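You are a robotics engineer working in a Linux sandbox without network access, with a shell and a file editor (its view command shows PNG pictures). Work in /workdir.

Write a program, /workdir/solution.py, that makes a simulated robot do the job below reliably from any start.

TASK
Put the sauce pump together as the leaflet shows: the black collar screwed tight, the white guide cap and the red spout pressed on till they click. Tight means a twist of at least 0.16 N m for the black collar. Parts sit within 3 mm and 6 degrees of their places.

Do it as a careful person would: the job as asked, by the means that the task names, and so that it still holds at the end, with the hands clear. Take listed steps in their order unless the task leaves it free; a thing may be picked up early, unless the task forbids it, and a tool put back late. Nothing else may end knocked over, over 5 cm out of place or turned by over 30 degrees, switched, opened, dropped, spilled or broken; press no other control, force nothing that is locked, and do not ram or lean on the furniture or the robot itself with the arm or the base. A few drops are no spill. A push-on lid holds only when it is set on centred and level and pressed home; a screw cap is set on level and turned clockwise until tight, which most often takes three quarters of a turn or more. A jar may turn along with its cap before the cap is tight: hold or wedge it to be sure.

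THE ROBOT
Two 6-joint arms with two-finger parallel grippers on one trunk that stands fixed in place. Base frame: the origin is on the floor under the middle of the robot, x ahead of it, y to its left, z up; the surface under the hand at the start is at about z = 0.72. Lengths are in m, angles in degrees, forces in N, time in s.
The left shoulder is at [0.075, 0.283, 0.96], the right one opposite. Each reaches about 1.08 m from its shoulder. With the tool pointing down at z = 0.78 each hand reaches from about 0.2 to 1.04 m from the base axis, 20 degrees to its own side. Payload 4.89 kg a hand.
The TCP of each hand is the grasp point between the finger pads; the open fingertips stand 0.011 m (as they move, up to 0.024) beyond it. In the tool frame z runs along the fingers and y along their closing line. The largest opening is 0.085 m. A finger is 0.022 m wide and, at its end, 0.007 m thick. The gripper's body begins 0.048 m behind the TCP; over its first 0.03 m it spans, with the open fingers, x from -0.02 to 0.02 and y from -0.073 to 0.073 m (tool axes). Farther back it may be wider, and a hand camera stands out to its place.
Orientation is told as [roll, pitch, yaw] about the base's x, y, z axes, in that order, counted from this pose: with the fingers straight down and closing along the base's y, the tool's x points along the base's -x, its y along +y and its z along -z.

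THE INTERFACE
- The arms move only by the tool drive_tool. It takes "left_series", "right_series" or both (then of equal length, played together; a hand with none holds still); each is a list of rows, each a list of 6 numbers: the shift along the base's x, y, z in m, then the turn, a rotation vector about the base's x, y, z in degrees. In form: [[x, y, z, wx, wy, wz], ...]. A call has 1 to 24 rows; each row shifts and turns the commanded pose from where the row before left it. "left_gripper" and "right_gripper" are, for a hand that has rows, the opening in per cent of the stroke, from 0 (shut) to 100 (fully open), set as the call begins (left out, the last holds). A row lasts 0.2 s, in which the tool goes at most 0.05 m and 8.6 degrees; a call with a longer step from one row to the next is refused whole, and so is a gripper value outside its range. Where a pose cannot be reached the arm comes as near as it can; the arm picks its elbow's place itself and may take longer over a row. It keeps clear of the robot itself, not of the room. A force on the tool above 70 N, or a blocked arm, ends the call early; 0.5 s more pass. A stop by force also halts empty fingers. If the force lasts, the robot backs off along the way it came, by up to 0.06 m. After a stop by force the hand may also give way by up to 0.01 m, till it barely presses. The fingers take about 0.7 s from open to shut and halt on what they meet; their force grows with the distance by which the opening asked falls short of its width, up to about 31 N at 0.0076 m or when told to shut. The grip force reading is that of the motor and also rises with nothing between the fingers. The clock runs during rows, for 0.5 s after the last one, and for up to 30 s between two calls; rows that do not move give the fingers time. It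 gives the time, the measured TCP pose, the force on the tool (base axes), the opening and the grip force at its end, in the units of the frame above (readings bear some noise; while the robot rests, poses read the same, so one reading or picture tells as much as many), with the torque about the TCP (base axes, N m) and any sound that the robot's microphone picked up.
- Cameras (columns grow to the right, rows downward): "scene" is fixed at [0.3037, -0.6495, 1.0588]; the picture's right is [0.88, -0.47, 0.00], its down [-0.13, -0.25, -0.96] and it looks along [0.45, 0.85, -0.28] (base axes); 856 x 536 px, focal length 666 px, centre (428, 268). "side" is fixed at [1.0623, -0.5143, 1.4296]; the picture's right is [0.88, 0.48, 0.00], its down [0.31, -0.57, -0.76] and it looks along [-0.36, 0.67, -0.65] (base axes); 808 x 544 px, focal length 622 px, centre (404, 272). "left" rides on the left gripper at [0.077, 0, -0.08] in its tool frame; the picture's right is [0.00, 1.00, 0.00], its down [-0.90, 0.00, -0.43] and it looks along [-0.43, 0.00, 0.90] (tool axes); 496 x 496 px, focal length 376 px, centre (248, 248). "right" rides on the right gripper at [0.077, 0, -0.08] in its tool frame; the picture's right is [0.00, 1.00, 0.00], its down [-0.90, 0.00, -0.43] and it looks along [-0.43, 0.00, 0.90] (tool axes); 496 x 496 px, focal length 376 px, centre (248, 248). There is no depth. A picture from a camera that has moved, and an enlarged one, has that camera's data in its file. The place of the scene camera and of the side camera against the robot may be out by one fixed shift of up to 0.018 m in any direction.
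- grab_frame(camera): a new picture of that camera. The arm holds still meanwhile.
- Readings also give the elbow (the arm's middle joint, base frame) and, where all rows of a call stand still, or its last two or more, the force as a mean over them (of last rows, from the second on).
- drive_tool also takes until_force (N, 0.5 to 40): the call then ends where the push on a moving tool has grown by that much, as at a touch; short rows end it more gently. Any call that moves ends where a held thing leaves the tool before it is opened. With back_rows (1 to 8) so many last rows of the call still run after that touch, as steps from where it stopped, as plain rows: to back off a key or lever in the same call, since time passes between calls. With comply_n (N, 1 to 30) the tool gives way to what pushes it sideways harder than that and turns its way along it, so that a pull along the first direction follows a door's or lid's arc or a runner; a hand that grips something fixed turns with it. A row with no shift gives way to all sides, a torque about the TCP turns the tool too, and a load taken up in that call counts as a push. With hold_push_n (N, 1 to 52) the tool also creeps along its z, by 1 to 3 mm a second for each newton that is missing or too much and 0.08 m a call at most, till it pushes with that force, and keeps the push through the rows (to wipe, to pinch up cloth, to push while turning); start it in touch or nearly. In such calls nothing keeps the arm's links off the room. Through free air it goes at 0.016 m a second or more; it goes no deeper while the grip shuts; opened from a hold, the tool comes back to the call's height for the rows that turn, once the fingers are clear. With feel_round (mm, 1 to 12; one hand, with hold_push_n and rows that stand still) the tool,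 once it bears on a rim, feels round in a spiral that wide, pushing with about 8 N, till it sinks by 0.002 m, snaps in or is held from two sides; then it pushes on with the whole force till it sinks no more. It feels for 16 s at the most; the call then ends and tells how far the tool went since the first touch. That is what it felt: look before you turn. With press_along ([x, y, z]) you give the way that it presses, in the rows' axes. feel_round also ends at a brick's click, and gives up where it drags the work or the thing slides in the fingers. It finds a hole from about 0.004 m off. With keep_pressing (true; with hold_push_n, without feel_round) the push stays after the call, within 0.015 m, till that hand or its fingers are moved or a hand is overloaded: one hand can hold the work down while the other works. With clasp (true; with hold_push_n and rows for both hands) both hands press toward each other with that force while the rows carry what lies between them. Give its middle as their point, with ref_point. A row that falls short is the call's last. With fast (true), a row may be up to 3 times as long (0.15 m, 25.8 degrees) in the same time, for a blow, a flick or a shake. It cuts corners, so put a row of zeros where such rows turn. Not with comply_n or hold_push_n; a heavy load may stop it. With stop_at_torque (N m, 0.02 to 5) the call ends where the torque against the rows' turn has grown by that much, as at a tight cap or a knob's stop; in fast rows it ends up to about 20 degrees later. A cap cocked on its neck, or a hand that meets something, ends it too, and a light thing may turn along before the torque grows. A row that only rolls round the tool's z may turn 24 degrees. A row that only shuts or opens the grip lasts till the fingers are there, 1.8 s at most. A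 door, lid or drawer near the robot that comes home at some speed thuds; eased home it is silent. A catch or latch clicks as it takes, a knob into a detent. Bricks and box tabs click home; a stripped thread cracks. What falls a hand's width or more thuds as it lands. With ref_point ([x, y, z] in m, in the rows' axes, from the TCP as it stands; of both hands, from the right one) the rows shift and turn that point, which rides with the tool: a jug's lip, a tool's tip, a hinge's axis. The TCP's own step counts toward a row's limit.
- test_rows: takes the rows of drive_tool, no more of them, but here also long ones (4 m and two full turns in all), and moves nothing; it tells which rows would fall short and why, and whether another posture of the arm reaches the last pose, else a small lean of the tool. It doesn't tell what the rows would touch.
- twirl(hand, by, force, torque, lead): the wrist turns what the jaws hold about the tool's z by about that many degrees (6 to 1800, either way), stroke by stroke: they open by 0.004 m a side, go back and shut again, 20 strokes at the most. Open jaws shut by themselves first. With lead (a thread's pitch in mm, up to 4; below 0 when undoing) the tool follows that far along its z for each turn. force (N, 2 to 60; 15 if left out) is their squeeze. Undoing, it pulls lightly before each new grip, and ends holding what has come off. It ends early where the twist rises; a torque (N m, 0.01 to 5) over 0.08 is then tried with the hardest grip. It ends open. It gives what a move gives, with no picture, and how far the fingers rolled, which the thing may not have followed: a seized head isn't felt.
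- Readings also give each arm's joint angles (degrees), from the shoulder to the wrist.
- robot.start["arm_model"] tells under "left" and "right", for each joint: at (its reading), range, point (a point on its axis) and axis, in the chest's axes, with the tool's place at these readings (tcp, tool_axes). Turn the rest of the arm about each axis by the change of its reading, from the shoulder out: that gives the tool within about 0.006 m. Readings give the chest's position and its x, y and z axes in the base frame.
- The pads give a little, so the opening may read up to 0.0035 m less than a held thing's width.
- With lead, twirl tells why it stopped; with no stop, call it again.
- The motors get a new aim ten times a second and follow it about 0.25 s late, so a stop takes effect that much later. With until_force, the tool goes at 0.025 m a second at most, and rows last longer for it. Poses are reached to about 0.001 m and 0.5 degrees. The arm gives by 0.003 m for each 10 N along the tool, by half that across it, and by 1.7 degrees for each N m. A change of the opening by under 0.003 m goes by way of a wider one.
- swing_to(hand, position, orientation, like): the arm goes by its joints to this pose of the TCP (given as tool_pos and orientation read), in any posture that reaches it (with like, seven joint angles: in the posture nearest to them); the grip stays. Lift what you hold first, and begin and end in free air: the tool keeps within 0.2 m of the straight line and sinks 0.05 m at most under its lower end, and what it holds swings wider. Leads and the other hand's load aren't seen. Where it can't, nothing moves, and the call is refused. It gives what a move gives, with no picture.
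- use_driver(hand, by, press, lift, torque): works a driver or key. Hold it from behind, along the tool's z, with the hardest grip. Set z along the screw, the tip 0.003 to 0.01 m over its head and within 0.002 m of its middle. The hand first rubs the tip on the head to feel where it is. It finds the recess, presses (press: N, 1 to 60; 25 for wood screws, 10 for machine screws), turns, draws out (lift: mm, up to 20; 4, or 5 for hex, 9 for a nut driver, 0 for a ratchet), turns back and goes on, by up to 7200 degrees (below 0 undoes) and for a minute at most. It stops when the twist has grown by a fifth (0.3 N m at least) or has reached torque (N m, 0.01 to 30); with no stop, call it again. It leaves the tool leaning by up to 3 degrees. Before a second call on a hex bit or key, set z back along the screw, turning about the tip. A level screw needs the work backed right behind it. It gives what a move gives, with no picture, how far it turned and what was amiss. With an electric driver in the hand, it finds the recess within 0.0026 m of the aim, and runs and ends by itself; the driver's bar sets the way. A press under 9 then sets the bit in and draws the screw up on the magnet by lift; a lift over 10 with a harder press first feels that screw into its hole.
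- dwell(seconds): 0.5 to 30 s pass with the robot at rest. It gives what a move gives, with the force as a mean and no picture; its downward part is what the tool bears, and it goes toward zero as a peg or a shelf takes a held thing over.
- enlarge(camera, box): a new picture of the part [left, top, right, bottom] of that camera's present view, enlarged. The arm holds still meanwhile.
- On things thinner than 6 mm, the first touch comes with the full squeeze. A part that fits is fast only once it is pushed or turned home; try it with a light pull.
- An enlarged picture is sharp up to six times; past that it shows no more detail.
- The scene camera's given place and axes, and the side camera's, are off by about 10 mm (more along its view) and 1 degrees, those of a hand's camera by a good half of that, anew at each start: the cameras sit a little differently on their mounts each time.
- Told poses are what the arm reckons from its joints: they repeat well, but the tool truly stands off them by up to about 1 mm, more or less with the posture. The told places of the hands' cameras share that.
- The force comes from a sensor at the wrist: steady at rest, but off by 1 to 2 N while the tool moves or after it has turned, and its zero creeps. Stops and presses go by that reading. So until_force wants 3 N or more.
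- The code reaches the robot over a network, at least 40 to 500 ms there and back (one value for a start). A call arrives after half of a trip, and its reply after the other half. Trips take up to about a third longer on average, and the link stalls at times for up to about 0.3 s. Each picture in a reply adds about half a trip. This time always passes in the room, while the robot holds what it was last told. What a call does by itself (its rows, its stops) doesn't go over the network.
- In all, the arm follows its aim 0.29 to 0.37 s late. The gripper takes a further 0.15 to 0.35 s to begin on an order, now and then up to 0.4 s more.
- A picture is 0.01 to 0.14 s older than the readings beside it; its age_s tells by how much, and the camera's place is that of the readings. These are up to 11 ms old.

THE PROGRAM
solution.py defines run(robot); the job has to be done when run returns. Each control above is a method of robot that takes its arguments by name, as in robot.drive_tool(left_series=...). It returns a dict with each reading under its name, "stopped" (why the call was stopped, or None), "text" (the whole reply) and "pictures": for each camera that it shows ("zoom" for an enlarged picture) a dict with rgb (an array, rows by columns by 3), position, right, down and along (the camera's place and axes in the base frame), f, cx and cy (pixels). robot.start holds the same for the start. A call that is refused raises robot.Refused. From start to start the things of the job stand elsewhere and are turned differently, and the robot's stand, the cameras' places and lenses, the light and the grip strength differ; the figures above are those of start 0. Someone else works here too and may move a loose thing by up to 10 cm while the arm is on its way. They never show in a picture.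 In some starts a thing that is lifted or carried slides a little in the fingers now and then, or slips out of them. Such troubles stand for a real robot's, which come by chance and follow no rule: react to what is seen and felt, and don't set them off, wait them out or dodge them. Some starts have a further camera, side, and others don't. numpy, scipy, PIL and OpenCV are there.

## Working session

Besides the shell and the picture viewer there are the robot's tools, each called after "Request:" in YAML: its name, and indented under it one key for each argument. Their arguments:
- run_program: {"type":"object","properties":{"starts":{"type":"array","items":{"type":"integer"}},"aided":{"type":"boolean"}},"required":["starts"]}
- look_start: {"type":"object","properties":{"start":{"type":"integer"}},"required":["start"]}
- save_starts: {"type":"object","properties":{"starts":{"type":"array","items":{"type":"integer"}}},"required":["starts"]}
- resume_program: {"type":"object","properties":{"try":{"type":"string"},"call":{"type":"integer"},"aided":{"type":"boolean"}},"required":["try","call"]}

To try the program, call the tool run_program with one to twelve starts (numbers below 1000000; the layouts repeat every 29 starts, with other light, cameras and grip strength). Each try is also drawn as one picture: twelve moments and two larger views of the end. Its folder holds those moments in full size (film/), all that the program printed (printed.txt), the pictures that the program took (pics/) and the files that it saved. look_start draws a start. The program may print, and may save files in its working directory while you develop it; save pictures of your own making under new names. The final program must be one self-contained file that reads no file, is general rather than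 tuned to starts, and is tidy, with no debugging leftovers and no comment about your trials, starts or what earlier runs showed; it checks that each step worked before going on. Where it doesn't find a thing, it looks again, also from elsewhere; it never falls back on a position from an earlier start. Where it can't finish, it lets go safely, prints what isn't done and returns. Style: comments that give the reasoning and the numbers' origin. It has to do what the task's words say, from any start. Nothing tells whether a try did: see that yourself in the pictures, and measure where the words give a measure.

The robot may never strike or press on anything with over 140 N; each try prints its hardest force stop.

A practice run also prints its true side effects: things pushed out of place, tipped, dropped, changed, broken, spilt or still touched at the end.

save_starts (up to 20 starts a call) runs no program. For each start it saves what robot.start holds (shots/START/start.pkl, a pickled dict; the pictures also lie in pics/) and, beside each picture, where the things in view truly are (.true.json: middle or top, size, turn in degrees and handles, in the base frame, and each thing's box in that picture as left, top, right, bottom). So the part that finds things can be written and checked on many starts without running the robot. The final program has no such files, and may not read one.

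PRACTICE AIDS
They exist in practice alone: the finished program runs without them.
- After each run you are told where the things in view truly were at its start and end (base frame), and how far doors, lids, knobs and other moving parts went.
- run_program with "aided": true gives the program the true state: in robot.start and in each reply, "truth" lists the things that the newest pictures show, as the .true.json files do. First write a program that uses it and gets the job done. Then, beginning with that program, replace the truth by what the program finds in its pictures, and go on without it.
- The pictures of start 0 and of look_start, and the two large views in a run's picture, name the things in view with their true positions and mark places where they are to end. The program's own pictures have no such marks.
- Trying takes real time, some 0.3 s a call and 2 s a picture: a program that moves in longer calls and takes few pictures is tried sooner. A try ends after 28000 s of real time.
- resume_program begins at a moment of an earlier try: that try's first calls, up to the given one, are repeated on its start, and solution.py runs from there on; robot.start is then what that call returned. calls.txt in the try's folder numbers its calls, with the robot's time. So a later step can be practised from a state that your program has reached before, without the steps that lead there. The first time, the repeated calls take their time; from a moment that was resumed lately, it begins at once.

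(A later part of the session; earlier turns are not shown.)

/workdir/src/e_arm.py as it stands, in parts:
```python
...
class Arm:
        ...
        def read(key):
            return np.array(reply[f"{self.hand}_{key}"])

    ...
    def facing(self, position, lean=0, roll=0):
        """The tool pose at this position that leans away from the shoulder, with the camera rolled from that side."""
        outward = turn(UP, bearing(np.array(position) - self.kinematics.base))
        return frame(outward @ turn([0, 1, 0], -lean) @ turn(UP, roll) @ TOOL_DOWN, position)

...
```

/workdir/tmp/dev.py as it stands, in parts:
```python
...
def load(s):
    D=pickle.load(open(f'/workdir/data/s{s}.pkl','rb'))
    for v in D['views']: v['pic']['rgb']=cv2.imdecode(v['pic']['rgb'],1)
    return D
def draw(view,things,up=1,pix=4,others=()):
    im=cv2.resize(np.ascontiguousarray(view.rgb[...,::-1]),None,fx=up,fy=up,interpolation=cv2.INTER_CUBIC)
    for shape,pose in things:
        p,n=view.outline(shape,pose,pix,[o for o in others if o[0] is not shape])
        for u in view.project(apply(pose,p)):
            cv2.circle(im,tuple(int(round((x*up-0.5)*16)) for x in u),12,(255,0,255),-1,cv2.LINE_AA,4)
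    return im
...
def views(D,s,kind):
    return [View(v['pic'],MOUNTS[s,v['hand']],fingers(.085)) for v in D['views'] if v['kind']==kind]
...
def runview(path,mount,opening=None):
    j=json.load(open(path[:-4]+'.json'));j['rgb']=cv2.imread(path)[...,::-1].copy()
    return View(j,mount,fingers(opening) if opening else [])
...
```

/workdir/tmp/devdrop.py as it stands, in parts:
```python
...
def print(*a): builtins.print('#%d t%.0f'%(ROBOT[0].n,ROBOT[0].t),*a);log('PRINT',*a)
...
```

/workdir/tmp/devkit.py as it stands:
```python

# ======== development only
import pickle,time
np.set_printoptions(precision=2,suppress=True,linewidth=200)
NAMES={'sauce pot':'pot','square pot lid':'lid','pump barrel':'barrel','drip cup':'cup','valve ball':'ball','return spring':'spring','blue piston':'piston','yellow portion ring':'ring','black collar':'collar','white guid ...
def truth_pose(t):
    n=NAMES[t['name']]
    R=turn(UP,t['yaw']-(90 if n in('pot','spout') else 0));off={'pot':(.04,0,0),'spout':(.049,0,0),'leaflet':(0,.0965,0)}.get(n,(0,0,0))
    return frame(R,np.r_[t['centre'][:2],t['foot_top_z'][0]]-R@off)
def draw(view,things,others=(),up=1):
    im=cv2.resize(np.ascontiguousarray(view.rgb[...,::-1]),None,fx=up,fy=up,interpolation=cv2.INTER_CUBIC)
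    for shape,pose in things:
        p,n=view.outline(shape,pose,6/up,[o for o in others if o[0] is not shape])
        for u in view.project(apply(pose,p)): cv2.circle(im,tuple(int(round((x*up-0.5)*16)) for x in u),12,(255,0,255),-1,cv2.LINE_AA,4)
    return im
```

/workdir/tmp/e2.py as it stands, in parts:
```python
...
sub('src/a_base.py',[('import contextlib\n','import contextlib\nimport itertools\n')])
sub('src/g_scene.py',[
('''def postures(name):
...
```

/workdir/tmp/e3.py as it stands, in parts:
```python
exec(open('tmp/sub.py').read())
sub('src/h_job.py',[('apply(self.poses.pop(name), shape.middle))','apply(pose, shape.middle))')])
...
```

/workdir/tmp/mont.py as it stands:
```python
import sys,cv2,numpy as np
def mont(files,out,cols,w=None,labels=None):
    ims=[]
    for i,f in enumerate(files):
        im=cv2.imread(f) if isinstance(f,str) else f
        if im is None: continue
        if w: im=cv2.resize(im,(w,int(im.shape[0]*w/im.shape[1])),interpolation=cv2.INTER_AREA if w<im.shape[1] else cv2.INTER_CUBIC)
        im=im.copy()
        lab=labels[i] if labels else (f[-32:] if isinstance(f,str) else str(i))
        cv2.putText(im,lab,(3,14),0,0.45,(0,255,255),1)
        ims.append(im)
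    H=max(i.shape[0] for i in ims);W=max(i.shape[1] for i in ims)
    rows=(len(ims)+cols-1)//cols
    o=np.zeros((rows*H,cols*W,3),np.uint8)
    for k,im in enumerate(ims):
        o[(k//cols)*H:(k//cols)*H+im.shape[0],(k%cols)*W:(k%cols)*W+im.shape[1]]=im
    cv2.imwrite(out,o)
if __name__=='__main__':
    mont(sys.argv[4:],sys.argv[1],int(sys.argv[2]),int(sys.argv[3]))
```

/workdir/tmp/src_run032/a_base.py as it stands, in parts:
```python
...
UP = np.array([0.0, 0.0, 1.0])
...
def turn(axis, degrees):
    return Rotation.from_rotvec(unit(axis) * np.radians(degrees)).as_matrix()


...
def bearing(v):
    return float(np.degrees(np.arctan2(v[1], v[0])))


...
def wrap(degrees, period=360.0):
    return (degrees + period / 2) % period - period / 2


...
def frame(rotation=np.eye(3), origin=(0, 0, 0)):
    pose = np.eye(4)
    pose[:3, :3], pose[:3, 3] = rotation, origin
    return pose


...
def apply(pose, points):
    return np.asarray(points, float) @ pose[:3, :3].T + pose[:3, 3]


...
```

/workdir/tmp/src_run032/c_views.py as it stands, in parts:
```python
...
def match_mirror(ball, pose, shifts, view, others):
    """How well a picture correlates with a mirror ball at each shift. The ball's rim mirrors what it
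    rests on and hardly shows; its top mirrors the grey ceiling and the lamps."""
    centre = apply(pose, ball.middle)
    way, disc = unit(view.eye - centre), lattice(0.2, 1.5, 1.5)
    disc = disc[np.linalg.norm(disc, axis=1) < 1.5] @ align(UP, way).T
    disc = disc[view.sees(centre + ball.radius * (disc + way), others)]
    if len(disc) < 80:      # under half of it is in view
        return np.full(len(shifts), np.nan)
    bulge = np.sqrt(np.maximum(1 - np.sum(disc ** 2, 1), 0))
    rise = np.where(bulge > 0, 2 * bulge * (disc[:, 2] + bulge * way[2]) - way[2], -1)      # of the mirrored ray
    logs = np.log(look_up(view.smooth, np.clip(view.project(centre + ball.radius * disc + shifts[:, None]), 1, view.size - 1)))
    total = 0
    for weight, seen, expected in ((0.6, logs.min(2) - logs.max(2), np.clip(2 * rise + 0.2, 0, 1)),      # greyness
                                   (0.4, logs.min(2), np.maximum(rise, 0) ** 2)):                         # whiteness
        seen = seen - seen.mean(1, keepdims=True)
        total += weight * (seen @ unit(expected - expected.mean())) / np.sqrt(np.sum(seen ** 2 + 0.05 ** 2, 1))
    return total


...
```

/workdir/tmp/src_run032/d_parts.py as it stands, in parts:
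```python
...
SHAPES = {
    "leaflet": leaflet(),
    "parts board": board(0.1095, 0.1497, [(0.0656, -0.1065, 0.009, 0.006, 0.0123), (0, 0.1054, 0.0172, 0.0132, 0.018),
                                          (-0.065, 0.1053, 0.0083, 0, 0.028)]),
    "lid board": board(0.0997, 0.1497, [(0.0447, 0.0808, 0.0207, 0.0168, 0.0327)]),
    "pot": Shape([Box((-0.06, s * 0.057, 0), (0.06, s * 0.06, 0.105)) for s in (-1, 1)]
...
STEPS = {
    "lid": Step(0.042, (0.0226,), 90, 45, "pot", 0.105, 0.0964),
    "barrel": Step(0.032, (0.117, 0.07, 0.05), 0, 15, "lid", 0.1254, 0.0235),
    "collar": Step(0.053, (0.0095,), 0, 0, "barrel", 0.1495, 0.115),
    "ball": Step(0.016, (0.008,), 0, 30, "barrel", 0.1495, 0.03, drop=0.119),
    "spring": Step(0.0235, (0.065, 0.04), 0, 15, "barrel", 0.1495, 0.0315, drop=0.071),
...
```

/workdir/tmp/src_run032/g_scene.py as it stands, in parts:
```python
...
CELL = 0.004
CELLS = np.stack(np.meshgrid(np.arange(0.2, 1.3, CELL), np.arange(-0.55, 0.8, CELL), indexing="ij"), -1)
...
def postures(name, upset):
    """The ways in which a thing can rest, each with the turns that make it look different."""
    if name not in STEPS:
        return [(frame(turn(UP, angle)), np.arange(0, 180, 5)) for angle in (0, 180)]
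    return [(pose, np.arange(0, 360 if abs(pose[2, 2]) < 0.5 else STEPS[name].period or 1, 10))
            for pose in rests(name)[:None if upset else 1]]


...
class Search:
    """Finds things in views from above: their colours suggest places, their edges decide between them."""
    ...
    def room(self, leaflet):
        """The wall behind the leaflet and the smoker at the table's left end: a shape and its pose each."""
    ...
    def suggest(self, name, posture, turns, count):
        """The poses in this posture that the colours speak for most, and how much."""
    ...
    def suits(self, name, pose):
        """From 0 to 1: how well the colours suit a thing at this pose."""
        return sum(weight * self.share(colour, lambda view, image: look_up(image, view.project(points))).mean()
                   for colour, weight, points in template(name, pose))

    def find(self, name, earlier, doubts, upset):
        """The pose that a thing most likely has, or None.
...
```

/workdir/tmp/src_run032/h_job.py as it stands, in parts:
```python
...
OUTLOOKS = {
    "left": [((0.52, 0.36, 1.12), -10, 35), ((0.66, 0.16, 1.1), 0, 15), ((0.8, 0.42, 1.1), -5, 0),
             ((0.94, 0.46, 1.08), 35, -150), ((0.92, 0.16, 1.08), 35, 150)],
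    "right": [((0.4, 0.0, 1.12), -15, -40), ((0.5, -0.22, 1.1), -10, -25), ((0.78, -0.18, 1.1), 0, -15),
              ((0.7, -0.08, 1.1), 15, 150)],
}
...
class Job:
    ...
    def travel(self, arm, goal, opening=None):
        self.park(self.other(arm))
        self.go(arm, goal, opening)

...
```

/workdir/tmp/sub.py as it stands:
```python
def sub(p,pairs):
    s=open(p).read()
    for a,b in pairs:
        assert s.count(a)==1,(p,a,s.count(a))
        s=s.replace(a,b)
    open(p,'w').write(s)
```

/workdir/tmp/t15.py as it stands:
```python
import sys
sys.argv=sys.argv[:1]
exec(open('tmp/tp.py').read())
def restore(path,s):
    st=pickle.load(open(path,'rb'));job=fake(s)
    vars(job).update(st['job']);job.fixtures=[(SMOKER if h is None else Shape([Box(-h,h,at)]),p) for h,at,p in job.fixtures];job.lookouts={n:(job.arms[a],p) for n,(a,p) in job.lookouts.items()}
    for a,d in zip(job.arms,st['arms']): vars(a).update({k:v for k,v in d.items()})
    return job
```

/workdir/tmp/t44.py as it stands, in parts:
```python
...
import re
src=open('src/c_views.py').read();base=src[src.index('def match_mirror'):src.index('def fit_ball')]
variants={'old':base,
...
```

```bash
cd /workdir; export OMP_NUM_THREADS=1 OPENBLAS_NUM_THREADS=1; ls runs/032_start67/pics | head -40; cat > tmp/t45.py <<'E'
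exec(open('tmp/t15.py').read())
job=restore('runs/032_start67/state_lid75.pkl',9)
for s,p in job.fixtures: print(type(s.solids[0]).__name__,apply(p,s.solids[0].middle),getattr(s.solids[0],'half',None),bearing(p[:3,0]))
print(job.poses['leaflet'],bearing(job.poses['leaflet'][:3,1]))
cv2.imwrite('tmp/o.png',(job.table*200).astype(np.uint8)[::-1,::-1])
for arm in job.arms:
  for o in OUTLOOKS[arm.hand]:
    try: job.travel(arm,arm.facing(*o));print('ok',o)
    except Trouble as e: print(o,e)
E
python3 tmp/t45.py
```

```text
000_left.json
000_left.png
000_right.json
000_right.png
000_scene.json
000_scene.png
000_side.json
000_side.png
001_zoom.json
001_zoom.png
002_zoom.json
002_zoom.png
003_zoom.json
003_zoom.png
005_zoom.json
005_zoom.png
009_left.json
009_left.png
012_left.json
012_left.png
014_left.json
014_left.png
017_left.json
017_left.png
021_left.json
021_left.png
026_right.json
026_right.png
029_right.json
029_right.png
031_right.json
031_right.png
034_right.json
034_right.png
039_left.json
039_left.png
043_right.json
043_right.png
046_right.json
046_right.png
Box [-0.06  0.    0.53] [0.23 0.3  0.53] 0.0
Box [ 1.06 -1.06  1.5 ] [0.5 2.  1.5] -45.00000000000001
Tube [1.19 0.98 0.46] None -45.00000000000001
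[[-0.68  0.73 -0.    1.07]
 [-0.73 -0.68 -0.   -0.03]
 [-0.    0.    1.    0.72]
 [ 0.    0.    0.    1.  ]] -42.84370625779107
ok ((0.52, 0.36, 1.12), -10, 35)
ok ((0.66, 0.16, 1.1), 0, 15)
ok ((0.8, 0.42, 1.1), -5, 0)
ok ((0.94, 0.46, 1.08), 35, -150)
ok ((0.92, 0.16, 1.08), 35, 150)
ok ((0.4, 0.0, 1.12), -15, -40)
ok ((0.5, -0.22, 1.1), -10, -25)
ok ((0.78, -0.18, 1.1), 0, -15)
ok ((0.7, -0.08, 1.1), 15, 150)
```

```bash
cd /workdir; export OMP_NUM_THREADS=1 OPENBLAS_NUM_THREADS=1; python3 tmp/mont.py tmp/m.png 3 600 runs/032_start67/pics/000_scene.png runs/032_start67/pics/000_side.png tmp/o.png runs/032_start67/pics/009_left.png runs/032_start67/pics/014_left.png runs/032_start67/pics/031_right.png
```

```text
(no output)
```

View /workdir/tmp/m.png

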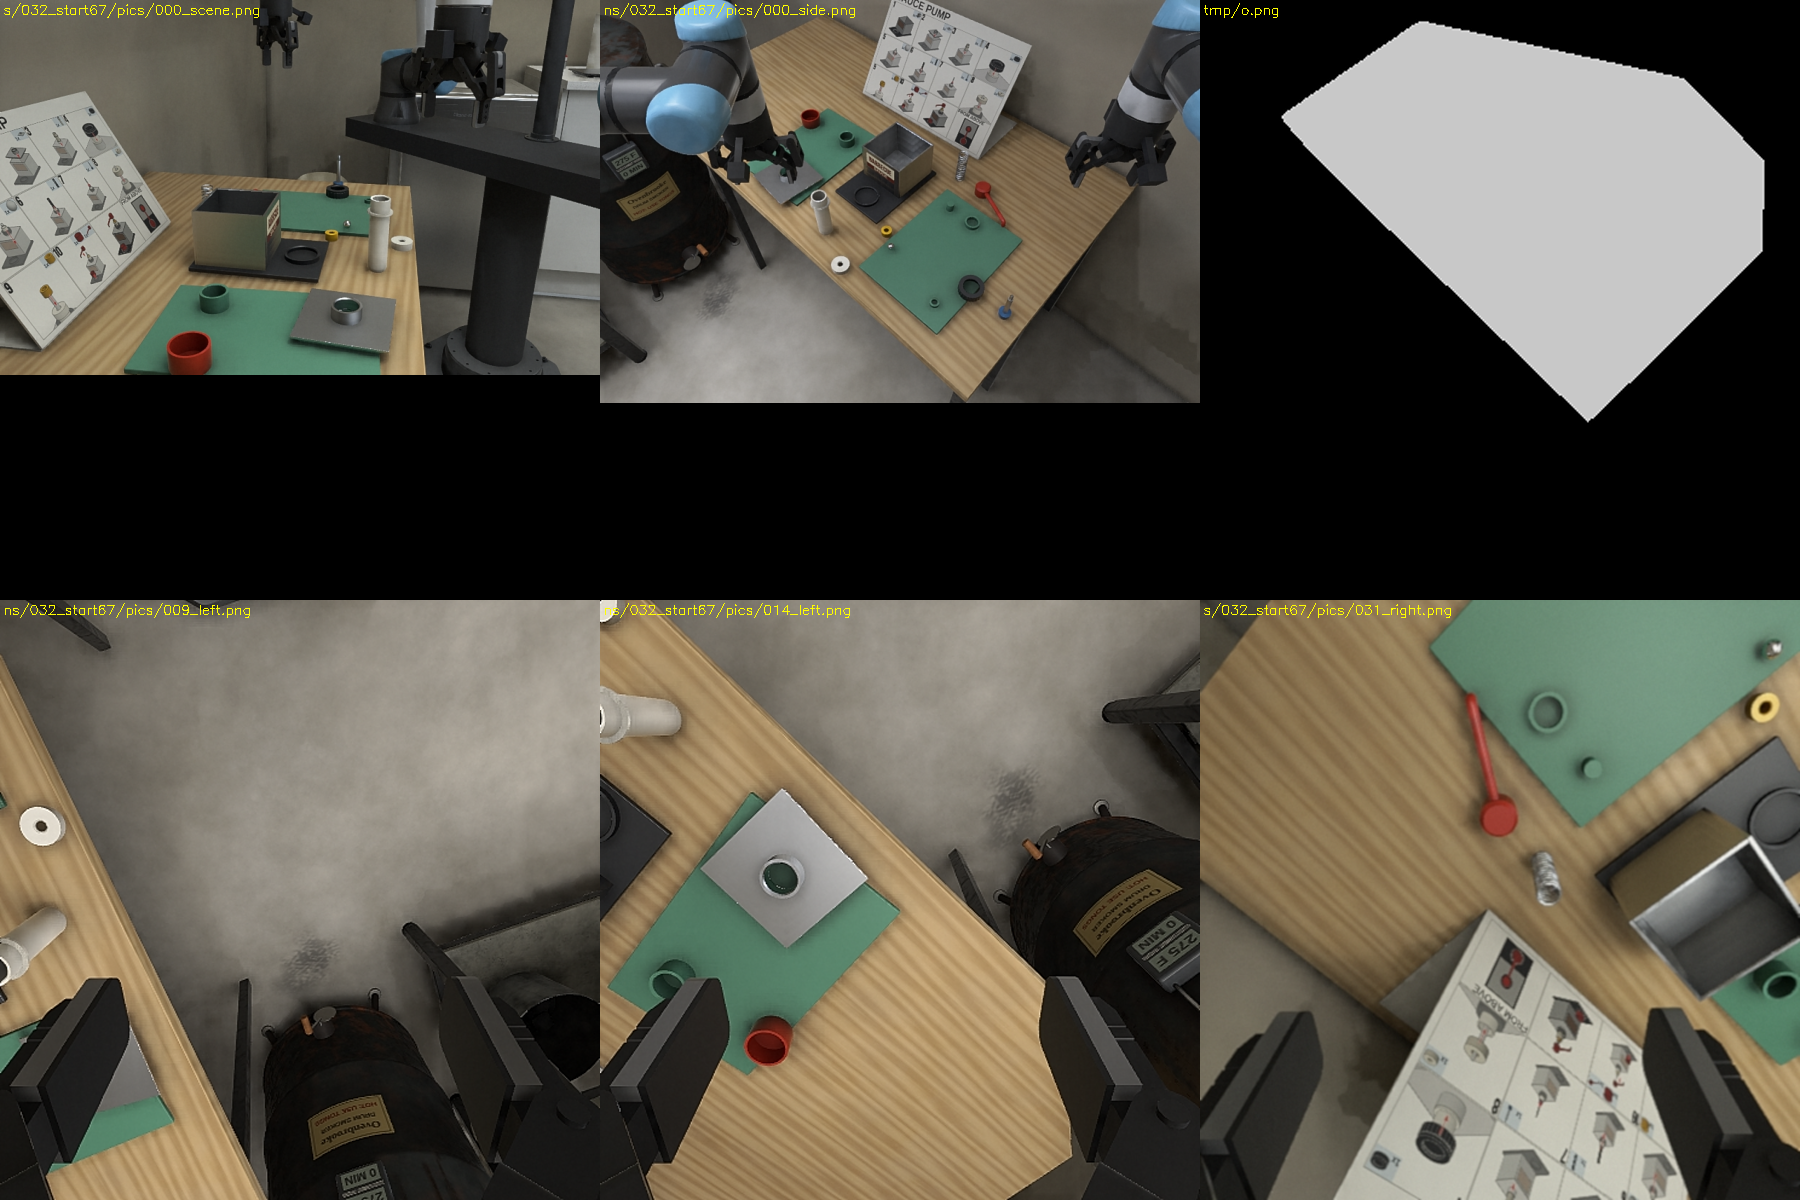

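```bash
cd /workdir; export OMP_NUM_THREADS=1 OPENBLAS_NUM_THREADS=1; cat > tmp/t45.py <<'E'
exec(open('tmp/t15.py').read())
job=restore('runs/032_start67/state_lid75.pkl',9)
P='runs/032_start67/pics/'
fs=sorted(f for f in os.listdir(P) if f.endswith(('left.png','right.png')) and not f.startswith('000'))
print(fs[:32])
ims=[]
for grp in (fs[:9],fs[9:14],fs[14:19],fs[19:24]):
    cams=[[runview(P+f,a.mount,.085) for f in grp if a.hand in f] for a in job.arms]
    S=Search(cams);fx=S.room(job.poses['leaflet'])
    for s,p in fx: print(type(s.solids[0]).__name__,apply(p,s.solids[0].middle),bearing(p[:3,0]))
    ims.append((S.table*200).astype(np.uint8)[::-1,::-1])
cv2.imwrite('tmp/o.png',np.hstack(ims))
E
python3 tmp/t45.py
```

```text
['009_left.png', '012_left.png', '014_left.png', '017_left.png', '021_left.png', '026_right.png', '029_right.png', '031_right.png', '034_right.png', '039_left.png', '043_right.png', '046_right.png', '048_right.png', '051_right.png', '056_left.png', '060_right.png', '062_right.png', '065_right.png', '067_right.png', '072_left.png', '076_right.png', '078_right.png', '080_right.png', '083_right.png', '134_left.png', '136_left.png', '138_left.png', '141_left.png', '144_left.png', '148_right.png', '150_right.png', '152_right.png']
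Box [ 1.07 -1.05  1.5 ] -44.63965606689453
Tube [1.19 0.98 0.46] -44.63965606689453
Box [ 1.06 -1.06  1.5 ] -45.00000000000001
Tube [1.19 0.98 0.46] -45.00000000000001
Box [ 1.06 -1.06  1.5 ] -45.00000000000001
Tube [1.19 0.98 0.46] -45.00000000000001
Box [ 1.06 -1.06  1.5 ] -45.00000000000001
Tube [1.19 0.98 0.46] -45.00000000000001
```

```bash
cd /workdir; export OMP_NUM_THREADS=1 OPENBLAS_NUM_THREADS=1; cat > tmp/t45.py <<'E'
exec(open('tmp/t15.py').read())
job=restore('runs/032_start67/state_lid75.pkl',9)
P='runs/032_start67/pics/'
fs=sorted(f for f in os.listdir(P) if f.endswith(('left.png','right.png')) and not f.startswith('000'))
ims=[];earlier=None
for grp in (fs[:9],fs[9:14],fs[14:19],fs[19:24]):
    cams=[[runview(P+f,a.mount,.085) for f in grp if a.hand in f] for a in job.arms]
    S=Search(cams);p=S.find('leaflet',earlier,[],False);print(p[:3,3],bearing(p[:3,1]),S.suits('leaflet',p));earlier=p
    for posture,turns in postures('leaflet',False):
        for sc,q in S.suggest('leaflet',posture,turns,2): print('   hint %.2f'%sc,q[:3,3],round(bearing(q[:3,1])))
    fx=S.room(p)
    for s,q in fx: print(type(s.solids[0]).__name__,apply(q,s.solids[0].middle),bearing(q[:3,0]))
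    if not ims: ims=[draw(v,[(SHAPES['leaflet'],p)]) for v in S.views]
cv2.imwrite('tmp/o.png',np.vstack([np.hstack(ims[i:i+3]) for i in (0,3,6)]))
E
python3 tmp/t45.py
```

```text
[0.87 0.45 0.72] 134.9777153481117 0.3549715
   hint 0.45 [0.86 0.44 0.72] 135
   hint 0.39 [ 1.02 -0.29  0.72] 90
   hint 0.45 [ 1.08 -0.26  0.72] 75
   hint 0.42 [ 0.99 -0.02  0.72] -55
Box [-0.28  0.27  1.5 ] 135.36034393310547
Tube [ 0.83 -0.78  0.46] 135.36034393310547
[0.85 0.43 0.72] 135.01201238549854 0.14180827
   hint 0.37 [0.68 0.27 0.72] 140
   hint 0.37 [ 1.02 -0.29  0.72] 90
   hint 0.48 [ 0.96 -0.24  0.72] 50
   hint 0.38 [ 0.92 -0.07  0.72] -60
Box [-0.28  0.28  1.5 ] 135.0
Tube [ 0.6  -1.01  0.46] 135.0
[0.84 0.43 0.72] 135.02833019174554 0.316275
   hint 0.45 [0.77 0.35 0.72] 135
   hint 0.42 [ 1.06 -0.29  0.72] 90
   hint 0.47 [ 1.08 -0.27  0.72] 85
   hint 0.46 [ 1.02 -0.05  0.72] -75
Box [-0.28  0.28  1.5 ] 135.0
Tube [ 0.64 -0.97  0.46] 135.0
[ 1.07 -0.03  0.72] -42.820598935919215 0.32044148
   hint 0.47 [0.86 0.45 0.72] 135
   hint 0.41 [ 1.06 -0.29  0.72] 90
   hint 0.51 [ 1.05 -0.02  0.72] -45
   hint 0.43 [ 1.1  -0.3   0.72] 70
Box [ 1.06 -1.06  1.5 ] -45.00000000000001
Tube [1.19 0.98 0.46] -45.00000000000001
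```

```bash
cd /workdir; export OMP_NUM_THREADS=1 OPENBLAS_NUM_THREADS=1; cat > tmp/t46.py <<'E'
exec(open('tmp/dev.py').read())
for s in range(20):
    D=load(s);P=pickle.load(open(f'data/p{s}.pkl','rb'));p=P['leaflet']
    V=views(D,s,'survey')[:9];S=Search([V[0::2],V[1::2]])
    fx=S.room(p);back=fx[0][1];pts=CELLS[S.table>0]@back[:2,:2];lp=p[:3,3]@back[:3,:3]
    mid=apply(p,SHAPES['leaflet'].middle);i,j=np.round((mid[:2]-CELLS[0,0])/CELL).astype(int)
    print(s,p[:2,3],'back %.0f'%bearing(p[:3,1]),'rel robot %.0f'%wrap(bearing(p[:3,1])-bearing(p[:3,3])),'table %.0f'%bearing(back[:3,0]),'from near edge %.3f right edge %.3f far %.3f'%(lp[0]-pts[:,0].min(),lp[1]-pts[:,1].min(),pts[:,0].max()-lp[0]),'mid on table',S.table[min(i,len(S.table)-1),j],'pot rel',((P['pot'][:3,3]-p[:3,3])@back[:3,:3])[:2])
print([k for k in D['truth']])
E
python3 tmp/t46.py
```

```text
0 [1.02 0.23] back -4 rel robot -16 table 0 from near edge 0.480 right edge 0.539 far 0.224 mid on table 1 pot rel [-0.24 -0.05]
1 [0.96 0.02] back -46 rel robot -47 table -45 from near edge 0.426 right edge 0.604 far 0.278 mid on table 1 pot rel [-0.1  -0.09]
2 [0.93 0.  ] back -45 rel robot -45 table -45 from near edge 0.460 right edge 0.521 far 0.238 mid on table 1 pot rel [-0.21 -0.06]
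3 [0.99 0.3 ] back 3 rel robot -14 table 0 from near edge 0.402 right edge 0.567 far 0.306 mid on table 1 pot rel [-0.12 -0.07]
4 [ 0.97 -0.1 ] back -45 rel robot -39 table -45 from near edge 0.463 right edge 0.429 far 0.239 mid on table 1 pot rel [-0.2   0.06]
5 [ 0.92 -0.02] back -45 rel robot -44 table -45 from near edge 0.470 right edge 0.500 far 0.231 mid on table 1 pot rel [-0.15  0.02]
6 [ 0.93 -0.01] back -49 rel robot -48 table -45 from near edge 0.468 right edge 0.507 far 0.234 mid on table 1 pot rel [-0.21 -0.04]
7 [ 0.96 -0.09] back -40 rel robot -35 table -45 from near edge 0.447 right edge 0.477 far 0.255 mid on table 1 pot rel [-0.21 -0.02]
8 [1.01 0.17] back -1 rel robot -10 table 0 from near edge 0.465 right edge 0.476 far 0.243 mid on table 1 pot rel [-0.2   0.02]
9 [ 1.08 -0.03] back -43 rel robot -42 table -45 from near edge 0.485 right edge 0.555 far 0.218 mid on table 1 pot rel [-0.18 -0.09]
10 [ 0.93 -0.03] back -45 rel robot -43 table -45 from near edge 0.483 right edge 0.504 far 0.216 mid on table 1 pot rel [-0.28 -0.07]
11 [1.01 0.13] back -1 rel robot -8 table 0 from near edge 0.464 right edge 0.441 far 0.244 mid on table 1 pot rel [-0.11  0.05]
12 [ 0.92 -0.06] back -50 rel robot -46 table -45 from near edge 0.444 right edge 0.424 far 0.254 mid on table 1 pot rel [-0.17  0.06]
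13 [1.   0.21] back -9 rel robot -21 table 0 from near edge 0.459 right edge 0.519 far 0.245 mid on table 1 pot rel [-0.24 -0.04]
14 [ 0.91 -0.05] back -47 rel robot -44 table -45 from near edge 0.478 right edge 0.471 far 0.223 mid on table 1 pot rel [-0.21 -0.01]
15 [ 0.96 -0.01] back -47 rel robot -47 table -45 from near edge 0.440 right edge 0.534 far 0.259 mid on table 1 pot rel [-0.19 -0.07]
16 [ 0.98 -0.01] back -48 rel robot -47 table -45 from near edge 0.458 right edge 0.552 far 0.244 mid on table 1 pot rel [-0.2  -0.07]
17 [1.02 0.14] back -2 rel robot -10 table 0 from near edge 0.477 right edge 0.453 far 0.231 mid on table 1 pot rel [-0.18  0.04]
18 [ 0.88 -0.01] back -41 rel robot -40 table -45 from near edge 0.436 right edge 0.482 far 0.263 mid on table 1 pot rel [-0.15 -0.02]
19 [ 0.88 -0.15] back -47 rel robot -37 table -45 from near edge 0.481 right edge 0.432 far 0.212 mid on table 1 pot rel [-0.39  0.02]
['sauce pot', 'square pot lid', 'pump barrel', 'drip cup', 'valve ball', 'return spring', 'blue piston', 'yellow portion ring', 'black collar', 'white guide cap', 'red spout', 'pump parts board', 'pot lid board', 'leaflet', 'take-away box right front ear', 'take-away box right side']
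```

```bash
cd /workdir; export OMP_NUM_THREADS=1 OPENBLAS_NUM_THREADS=1; cat > tmp/t47.py <<'E'
exec(open('tmp/dev.py').read())
import re
for d in sorted(glob.glob('runs/*')):
    s=int(d.split('start')[1])%29
    if s>19: continue
    P=pickle.load(open(f'data/p{s}.pkl','rb'))['leaflet'];out=[];last=None
    for f in sorted(glob.glob(d+'/state_*.pkl'),key=lambda f:int(re.findall(r'\d+',f)[-1]) if re.findall(r'\d+\.pkl',f) else 0):
        try: st=pickle.load(open(f,'rb'));p=st['job']['poses'].get('leaflet')
        except Exception as e: continue
        e=None if p is None else (round(np.linalg.norm(p[:3,3]-P[:3,3])*1e3),round(wrap(bearing(p[:3,0])-bearing(P[:3,0]))))
        if e!=last or not out: out.append(e)
        last=e
    if out: print(d,out)
E
python3 tmp/t47.py
```

```text
runs/015_start0 [(0, 0), (1, 0)]
runs/015_start1 [(1, 0)]
runs/015_start3 [(0, 0), (1, 0)]
runs/017_start0 [(1, 0)]
runs/017_start1 [(0, 0)]
runs/017_start14 [(0, 0)]
runs/017_start2 [(1, 0)]
runs/017_start4 [(18, 0)]
runs/017_start9 [(0, 0)]
runs/018_start0 [(0, 0), (1, 0)]
runs/018_start1 [(0, 0), (1, 0), (0, 0), (1, 0), (0, 0)]
runs/018_start14 [(0, 0), (1, 0), (0, 0), (1, 0)]
runs/018_start2 [(0, 0), (1, 0), (0, 0), (1, 0)]
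runs/018_start4 [(18, 0), (19, 0), (18, 0), (19, 0), (18, 0)]
runs/018_start9 [(0, 0), (1, 0)]
runs/020_start11 [(0, 0)]
runs/020_start16 [(0, 0), (1, 0), (0, 0), (1, 0)]
runs/020_start3 [(0, 0)]
runs/020_start30 [(1, 0)]
runs/020_start31 [(2, 0), (3, 0), (1, 0), (2, 0), (3, 0), (1, 0), (2, 0)]
runs/020_start33 [(19, 0), (18, 0), (19, 0), (18, 0), (19, 0)]
runs/020_start43 [(1, 0), (2, 0), (1, 0), (2, 0)]
runs/020_start5 [(0, 0)]
runs/022_start10 [(0, 0)]
runs/022_start12 [(0, 0)]
runs/022_start13 [(0, 0)]
runs/022_start15 [(0, 0)]
runs/022_start16 [(0, 0), (1, 0)]
runs/022_start17 [(0, 0)]
runs/022_start18 [(0, 0)]
runs/022_start31 [(2, 0), (3, 0), (1, 0), (2, 0)]
runs/022_start43 [(1, 0)]
runs/022_start6 [(0, 0)]
runs/022_start7 [(0, 0)]
runs/022_start8 [(0, 0)]
runs/024_start29 [(1, 0), (0, 0)]
runs/024_start30 [(1, 0), (0, 0), (1, 0), (0, 0)]
runs/024_start32 [(3, 0), (2, 0)]
runs/024_start34 [(0, 0), (1, 0)]
runs/024_start35 [(1, 0)]
runs/024_start37 [(1, 0)]
runs/024_start39 [(1, 0), (2, 0), (1, 0), (2, 0), (1, 0)]
runs/024_start41 [(1, 0), (2, 0), (1, 0), (2, 0), (1, 0)]
runs/024_start42 [(2, 0), (3, 0), (1, 0), (2, -1)]
runs/024_start44 [(1, 0), (0, 0), (1, 0), (0, 0)]
runs/024_start46 [(1, 0), (0, 0), (1, 0), (0, 0)]
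runs/024_start48 [(2, 0), (1, 0), (2, 0), (1, 0), (2, 0), (1, 0), (2, 0), (1, 0)]
runs/026_start42 [(1, 0)]
runs/027_start34 [(1, 0)]
runs/028_start41 [(2, 0), (1, 0), (2, 0), (1, 0)]
runs/029_start41 [(2, 0)]
runs/030_start44 [(1, 0)]
runs/031_start32 [(3, 0)]
runs/032_start58 [(9, 1), (2, 0)]
runs/032_start60 [(1, 0), (2, 0), (1, 0), (2, 0), (1, 0), (2, 0)]
runs/032_start61 [(1, 0)]
runs/032_start62 [(18, 0), (17, 0), (18, 0), (17, 0), (18, 0)]
runs/032_start65 [(3, 0)]
runs/032_start67 [(2, 0), (1, 0), (2, 0)]
runs/032_start69 [(1, 0)]
runs/032_start70 [(0, 0), (1, 0), (0, 0)]
runs/032_start72 [(3, 0), (2, 0), (3, 0)]
runs/032_start74 [(1, 0)]
runs/032_start76 [(1, 0), (0, 0), (1, 0)]
runs/032_start77 [(1, 0), (2, 0), (1, 0), (3, 0), (2, 0), (1, 0), (2, 0)]
```

```bash
cd /workdir; export OMP_NUM_THREADS=1 OPENBLAS_NUM_THREADS=1; cat > tmp/sets.py <<'E'
import re
def survey_sets(pattern='runs/*',first=True):
    """yields (folder, layout, cameras) for the first survey of each fresh run"""
    for d in sorted(glob.glob(pattern)):
        s=int(d.split('start')[1])%29
        sts=sorted(glob.glob(d+'/state_lid*.pkl'))
        if not sts or not os.path.isdir(d+'/pics') or int(d[5:8])<20 or 24<int(d[5:8])<32: continue
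        st=pickle.load(open(sts[0],'rb'));P=d+'/pics/'
        fs=sorted(f for f in os.listdir(P) if f.endswith(('left.png','right.png')) and not f.startswith('000'))[:9]
        if len(fs)<9: continue
        yield d,s,[[runview(P+f,a['mount'],.085) for f in fs if h in f] for a,h in zip(st['arms'],('left','right'))]
E
cat > tmp/t48.py <<'E'
exec(open('tmp/dev.py').read());exec(open('tmp/sets.py').read())
for d,s,cams in survey_sets(sys.argv[1]):
    P=pickle.load(open(f'data/p{s}.pkl','rb'))['leaflet'];S=Search(cams)
    def err(p): return '(%d,%d)'%(np.linalg.norm(p[:3,3]-P[:3,3])*1e3,wrap(bearing(p[:3,0])-bearing(P[:3,0])))
    hints=[h for posture,turns in postures('leaflet',False) for h in S.suggest('leaflet',posture,turns,3)]
    t=time.time();p=S.find('leaflet',None,[],False)
    print(d,' '.join('%.2f%s'%(sc,err(q)) for sc,q in hints),'| found',p is not None and err(p),'suits true %.2f'%S.suits('leaflet',P),'%.1fs'%(time.time()-t),flush=True)
E
python3 - <<'E'
exec(open('tmp/sub.py').read())
sub('src/c_views.py',[("""    total = 0
    for weight, seen, expected in ((0.6, logs.min(2) - logs.max(2), np.clip(2 * rise + 0.2, 0, 1)),      # greyness
                                   (0.4, logs.min(2), np.maximum(rise, 0) ** 2)):                         # whiteness
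""","""    whiteness = logs.min(2)
    greyness = np.maximum(whiteness - logs.max(2), -0.3)        # a gaudy neighbour is to count no more than wood
    total = 0
    for weight, seen, expected in ((0.6, greyness, np.clip(2 * rise + 0.2, 0, 1)),
                                   (0.4, whiteness, np.maximum(rise, 0) ** 2)):
""")])
sub('src/g_scene.py',[("""    if name not in STEPS:
        return [(frame(turn(UP, angle))""","""    if name == "leaflet":       # it is there to be read, so it faces the robot more or less
        return [(np.eye(4), np.arange(-65, 66, 5) - 90)]
    if name not in STEPS:
        return [(frame(turn(UP, angle))""")])
E
(python3 tmp/t48.py 'runs/02*' > tmp/a.txt &  python3 tmp/t48.py 'runs/03*' > tmp/b.txt; wait); cat tmp/a.txt tmp/b.txt
```

```text
runs/020_start11 0.51(19,0) 0.47(242,-59) 0.45(195,-64) | found (0,0) suits true 0.39 1.6s
runs/020_start16 0.54(24,3) 0.44(287,113) 0.30(305,-6) | found (0,0) suits true 0.40 1.6s
runs/020_start3 0.70(15,1) 0.51(236,-68) 0.44(281,1) | found (0,0) suits true 0.60 1.7s
runs/020_start30 0.50(24,1) 0.43(188,-18) 0.29(671,111) | found (0,0) suits true 0.42 1.8s
runs/020_start31 0.63(21,5) 0.44(295,95) 0.30(286,100) | found (1,0) suits true 0.53 1.7s
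runs/020_start33 0.56(36,0) 0.30(302,95) 0.28(335,0) | found (18,0) suits true 0.38 1.2s
runs/020_start43 0.66(24,1) 0.47(271,51) 0.28(264,111) | found (1,0) suits true 0.51 1.6s
runs/020_start5 0.57(22,5) 0.35(308,-19) 0.34(282,45) | found (0,0) suits true 0.49 1.4s
runs/022_start10 0.63(21,4) 0.33(407,14) 0.28(242,-15) | found (0,0) suits true 0.51 1.3s
runs/022_start12 0.60(20,4) 0.43(289,59) 0.34(305,9) | found (0,0) suits true 0.50 1.7s
runs/022_start13 0.66(15,4) 0.47(251,-45) 0.36(385,24) | found (0,0) suits true 0.54 1.8s
runs/022_start15 0.59(24,2) 0.41(288,102) 0.30(388,-2) | found (0,0) suits true 0.47 1.8s
runs/022_start16 0.55(24,3) 0.43(287,108) 0.30(307,-6) | found (0,0) suits true 0.41 1.6s
runs/022_start17 0.54(21,2) 0.39(363,27) 0.35(251,-42) | found (0,0) suits true 0.39 1.9s
runs/022_start18 0.66(13,0) 0.44(274,55) 0.28(285,10) | found (0,0) suits true 0.56 1.2s
runs/022_start31 0.65(21,5) 0.43(295,95) 0.30(286,100) | found (1,0) suits true 0.53 1.2s
runs/022_start43 0.66(24,1) 0.47(273,51) 0.29(264,111) | found (1,0) suits true 0.51 1.7s
runs/022_start6 0.60(19,4) 0.44(298,94) 0.33(287,94) | found (0,0) suits true 0.50 1.6s
runs/022_start7 0.54(41,0) 0.36(387,-14) 0.31(329,75) | found (0,0) suits true 0.35 1.7s
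runs/022_start8 0.63(22,0) 0.47(251,-59) 0.44(376,0) | found (0,0) suits true 0.47 1.5s
runs/024_start29 0.65(22,-1) 0.49(253,-61) 0.34(269,58) | found (0,0) suits true 0.50 1.5s
runs/024_start30 0.50(208,81) 0.43(188,-18) 0.29(671,111) | found False suits true 0.42 1.2s
runs/024_start32 0.69(15,1) 0.51(256,-68) 0.45(277,1) | found (2,0) suits true 0.61 1.6s
runs/024_start34 0.59(17,5) 0.36(308,-19) 0.32(275,45) | found (0,0) suits true 0.50 1.2s
runs/024_start35 0.61(19,4) 0.41(302,104) 0.31(273,114) | found (1,0) suits true 0.50 1.2s
runs/024_start37 0.64(21,0) 0.48(243,-59) 0.42(372,0) | found (0,0) suits true 0.46 1.6s
runs/024_start39 0.59(17,4) 0.32(405,14) 0.29(240,-15) | found (1,0) suits true 0.49 1.2s
runs/024_start41 0.61(25,4) 0.41(272,54) 0.33(305,9) | found (1,0) suits true 0.53 1.6s
runs/024_start42 0.58(26,0) 0.48(254,-50) 0.44(264,59) | found (1,0) suits true 0.47 1.6s
runs/024_start44 0.60(24,2) 0.44(292,112) 0.31(267,87) | found (0,0) suits true 0.46 1.5s
runs/024_start46 0.58(21,2) 0.38(253,-57) 0.38(367,27) | found (0,0) suits true 0.41 1.6s
runs/024_start48 0.61(15,1) 0.35(380,91) 0.19(435,16) | found (1,0) suits true 0.49 1.1s
runs/032_start58 0.62(21,3) 0.51(245,-61) 0.33(279,63) | found (2,0) suits true 0.45 1.7s
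runs/032_start60 0.65(21,5) 0.31(288,100) 0.28(249,-19) | found (1,0) suits true 0.55 1.3s
runs/032_start61 0.70(18,1) 0.51(241,-68) 0.43(289,6) | found (0,0) suits true 0.60 1.7s
runs/032_start62 0.54(40,0) 0.28(336,10) 0.28(305,95) | found (17,0) suits true 0.30 1.2s
runs/032_start65 0.54(27,0) 0.33(389,-14) 0.31(286,85) | found (2,0) suits true 0.32 1.2s
runs/032_start67 0.42(83,-11) 0.41(279,98) 0.35(359,-21) | found (13,-4) suits true 0.21 1.5s
runs/032_start69 0.48(19,0) 0.46(205,-59) 0.43(248,-54) | found (1,0) suits true 0.37 1.7s
runs/032_start70 0.60(20,4) 0.44(277,64) 0.32(303,9) | found (0,0) suits true 0.50 1.6s
runs/032_start72 0.65(21,1) 0.45(271,51) 0.27(269,106) | found (2,0) suits true 0.50 1.3s
runs/032_start74 0.54(24,3) 0.46(288,103) 0.30(302,-6) | found (1,0) suits true 0.41 1.7s
runs/032_start76 0.65(21,5) 0.45(272,60) 0.28(415,105) | found (1,0) suits true 0.52 2.1s
runs/032_start77 0.63(16,1) 0.34(305,96) 0.20(423,26) | found (1,0) suits true 0.50 1.2s
```

```bash
cd /workdir; export OMP_NUM_THREADS=1 OPENBLAS_NUM_THREADS=1; cat > tmp/t49.py <<'E'
exec(open('tmp/dev.py').read());exec(open('tmp/sets.py').read())
rows=[]
for pat in ('runs/032_start67','runs/024_start30'):
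  for d,s,cams in survey_sets(pat):
    S=Search(cams);P=pickle.load(open(f'data/p{s}.pkl','rb'))['leaflet']
    rows.append(np.hstack([cv2.resize(draw(v,[(SHAPES['leaflet'],P)]),(220,220)) for v in S.views]))
    for c in('print','grey'): rows.append(np.hstack([cv2.resize(np.dstack([m[c]]*3),(220,220)) for m in S.colours]))
cv2.imwrite('tmp/o.png',np.vstack(rows))
E
python3 tmp/t49.py
```

```text
(no output)
```

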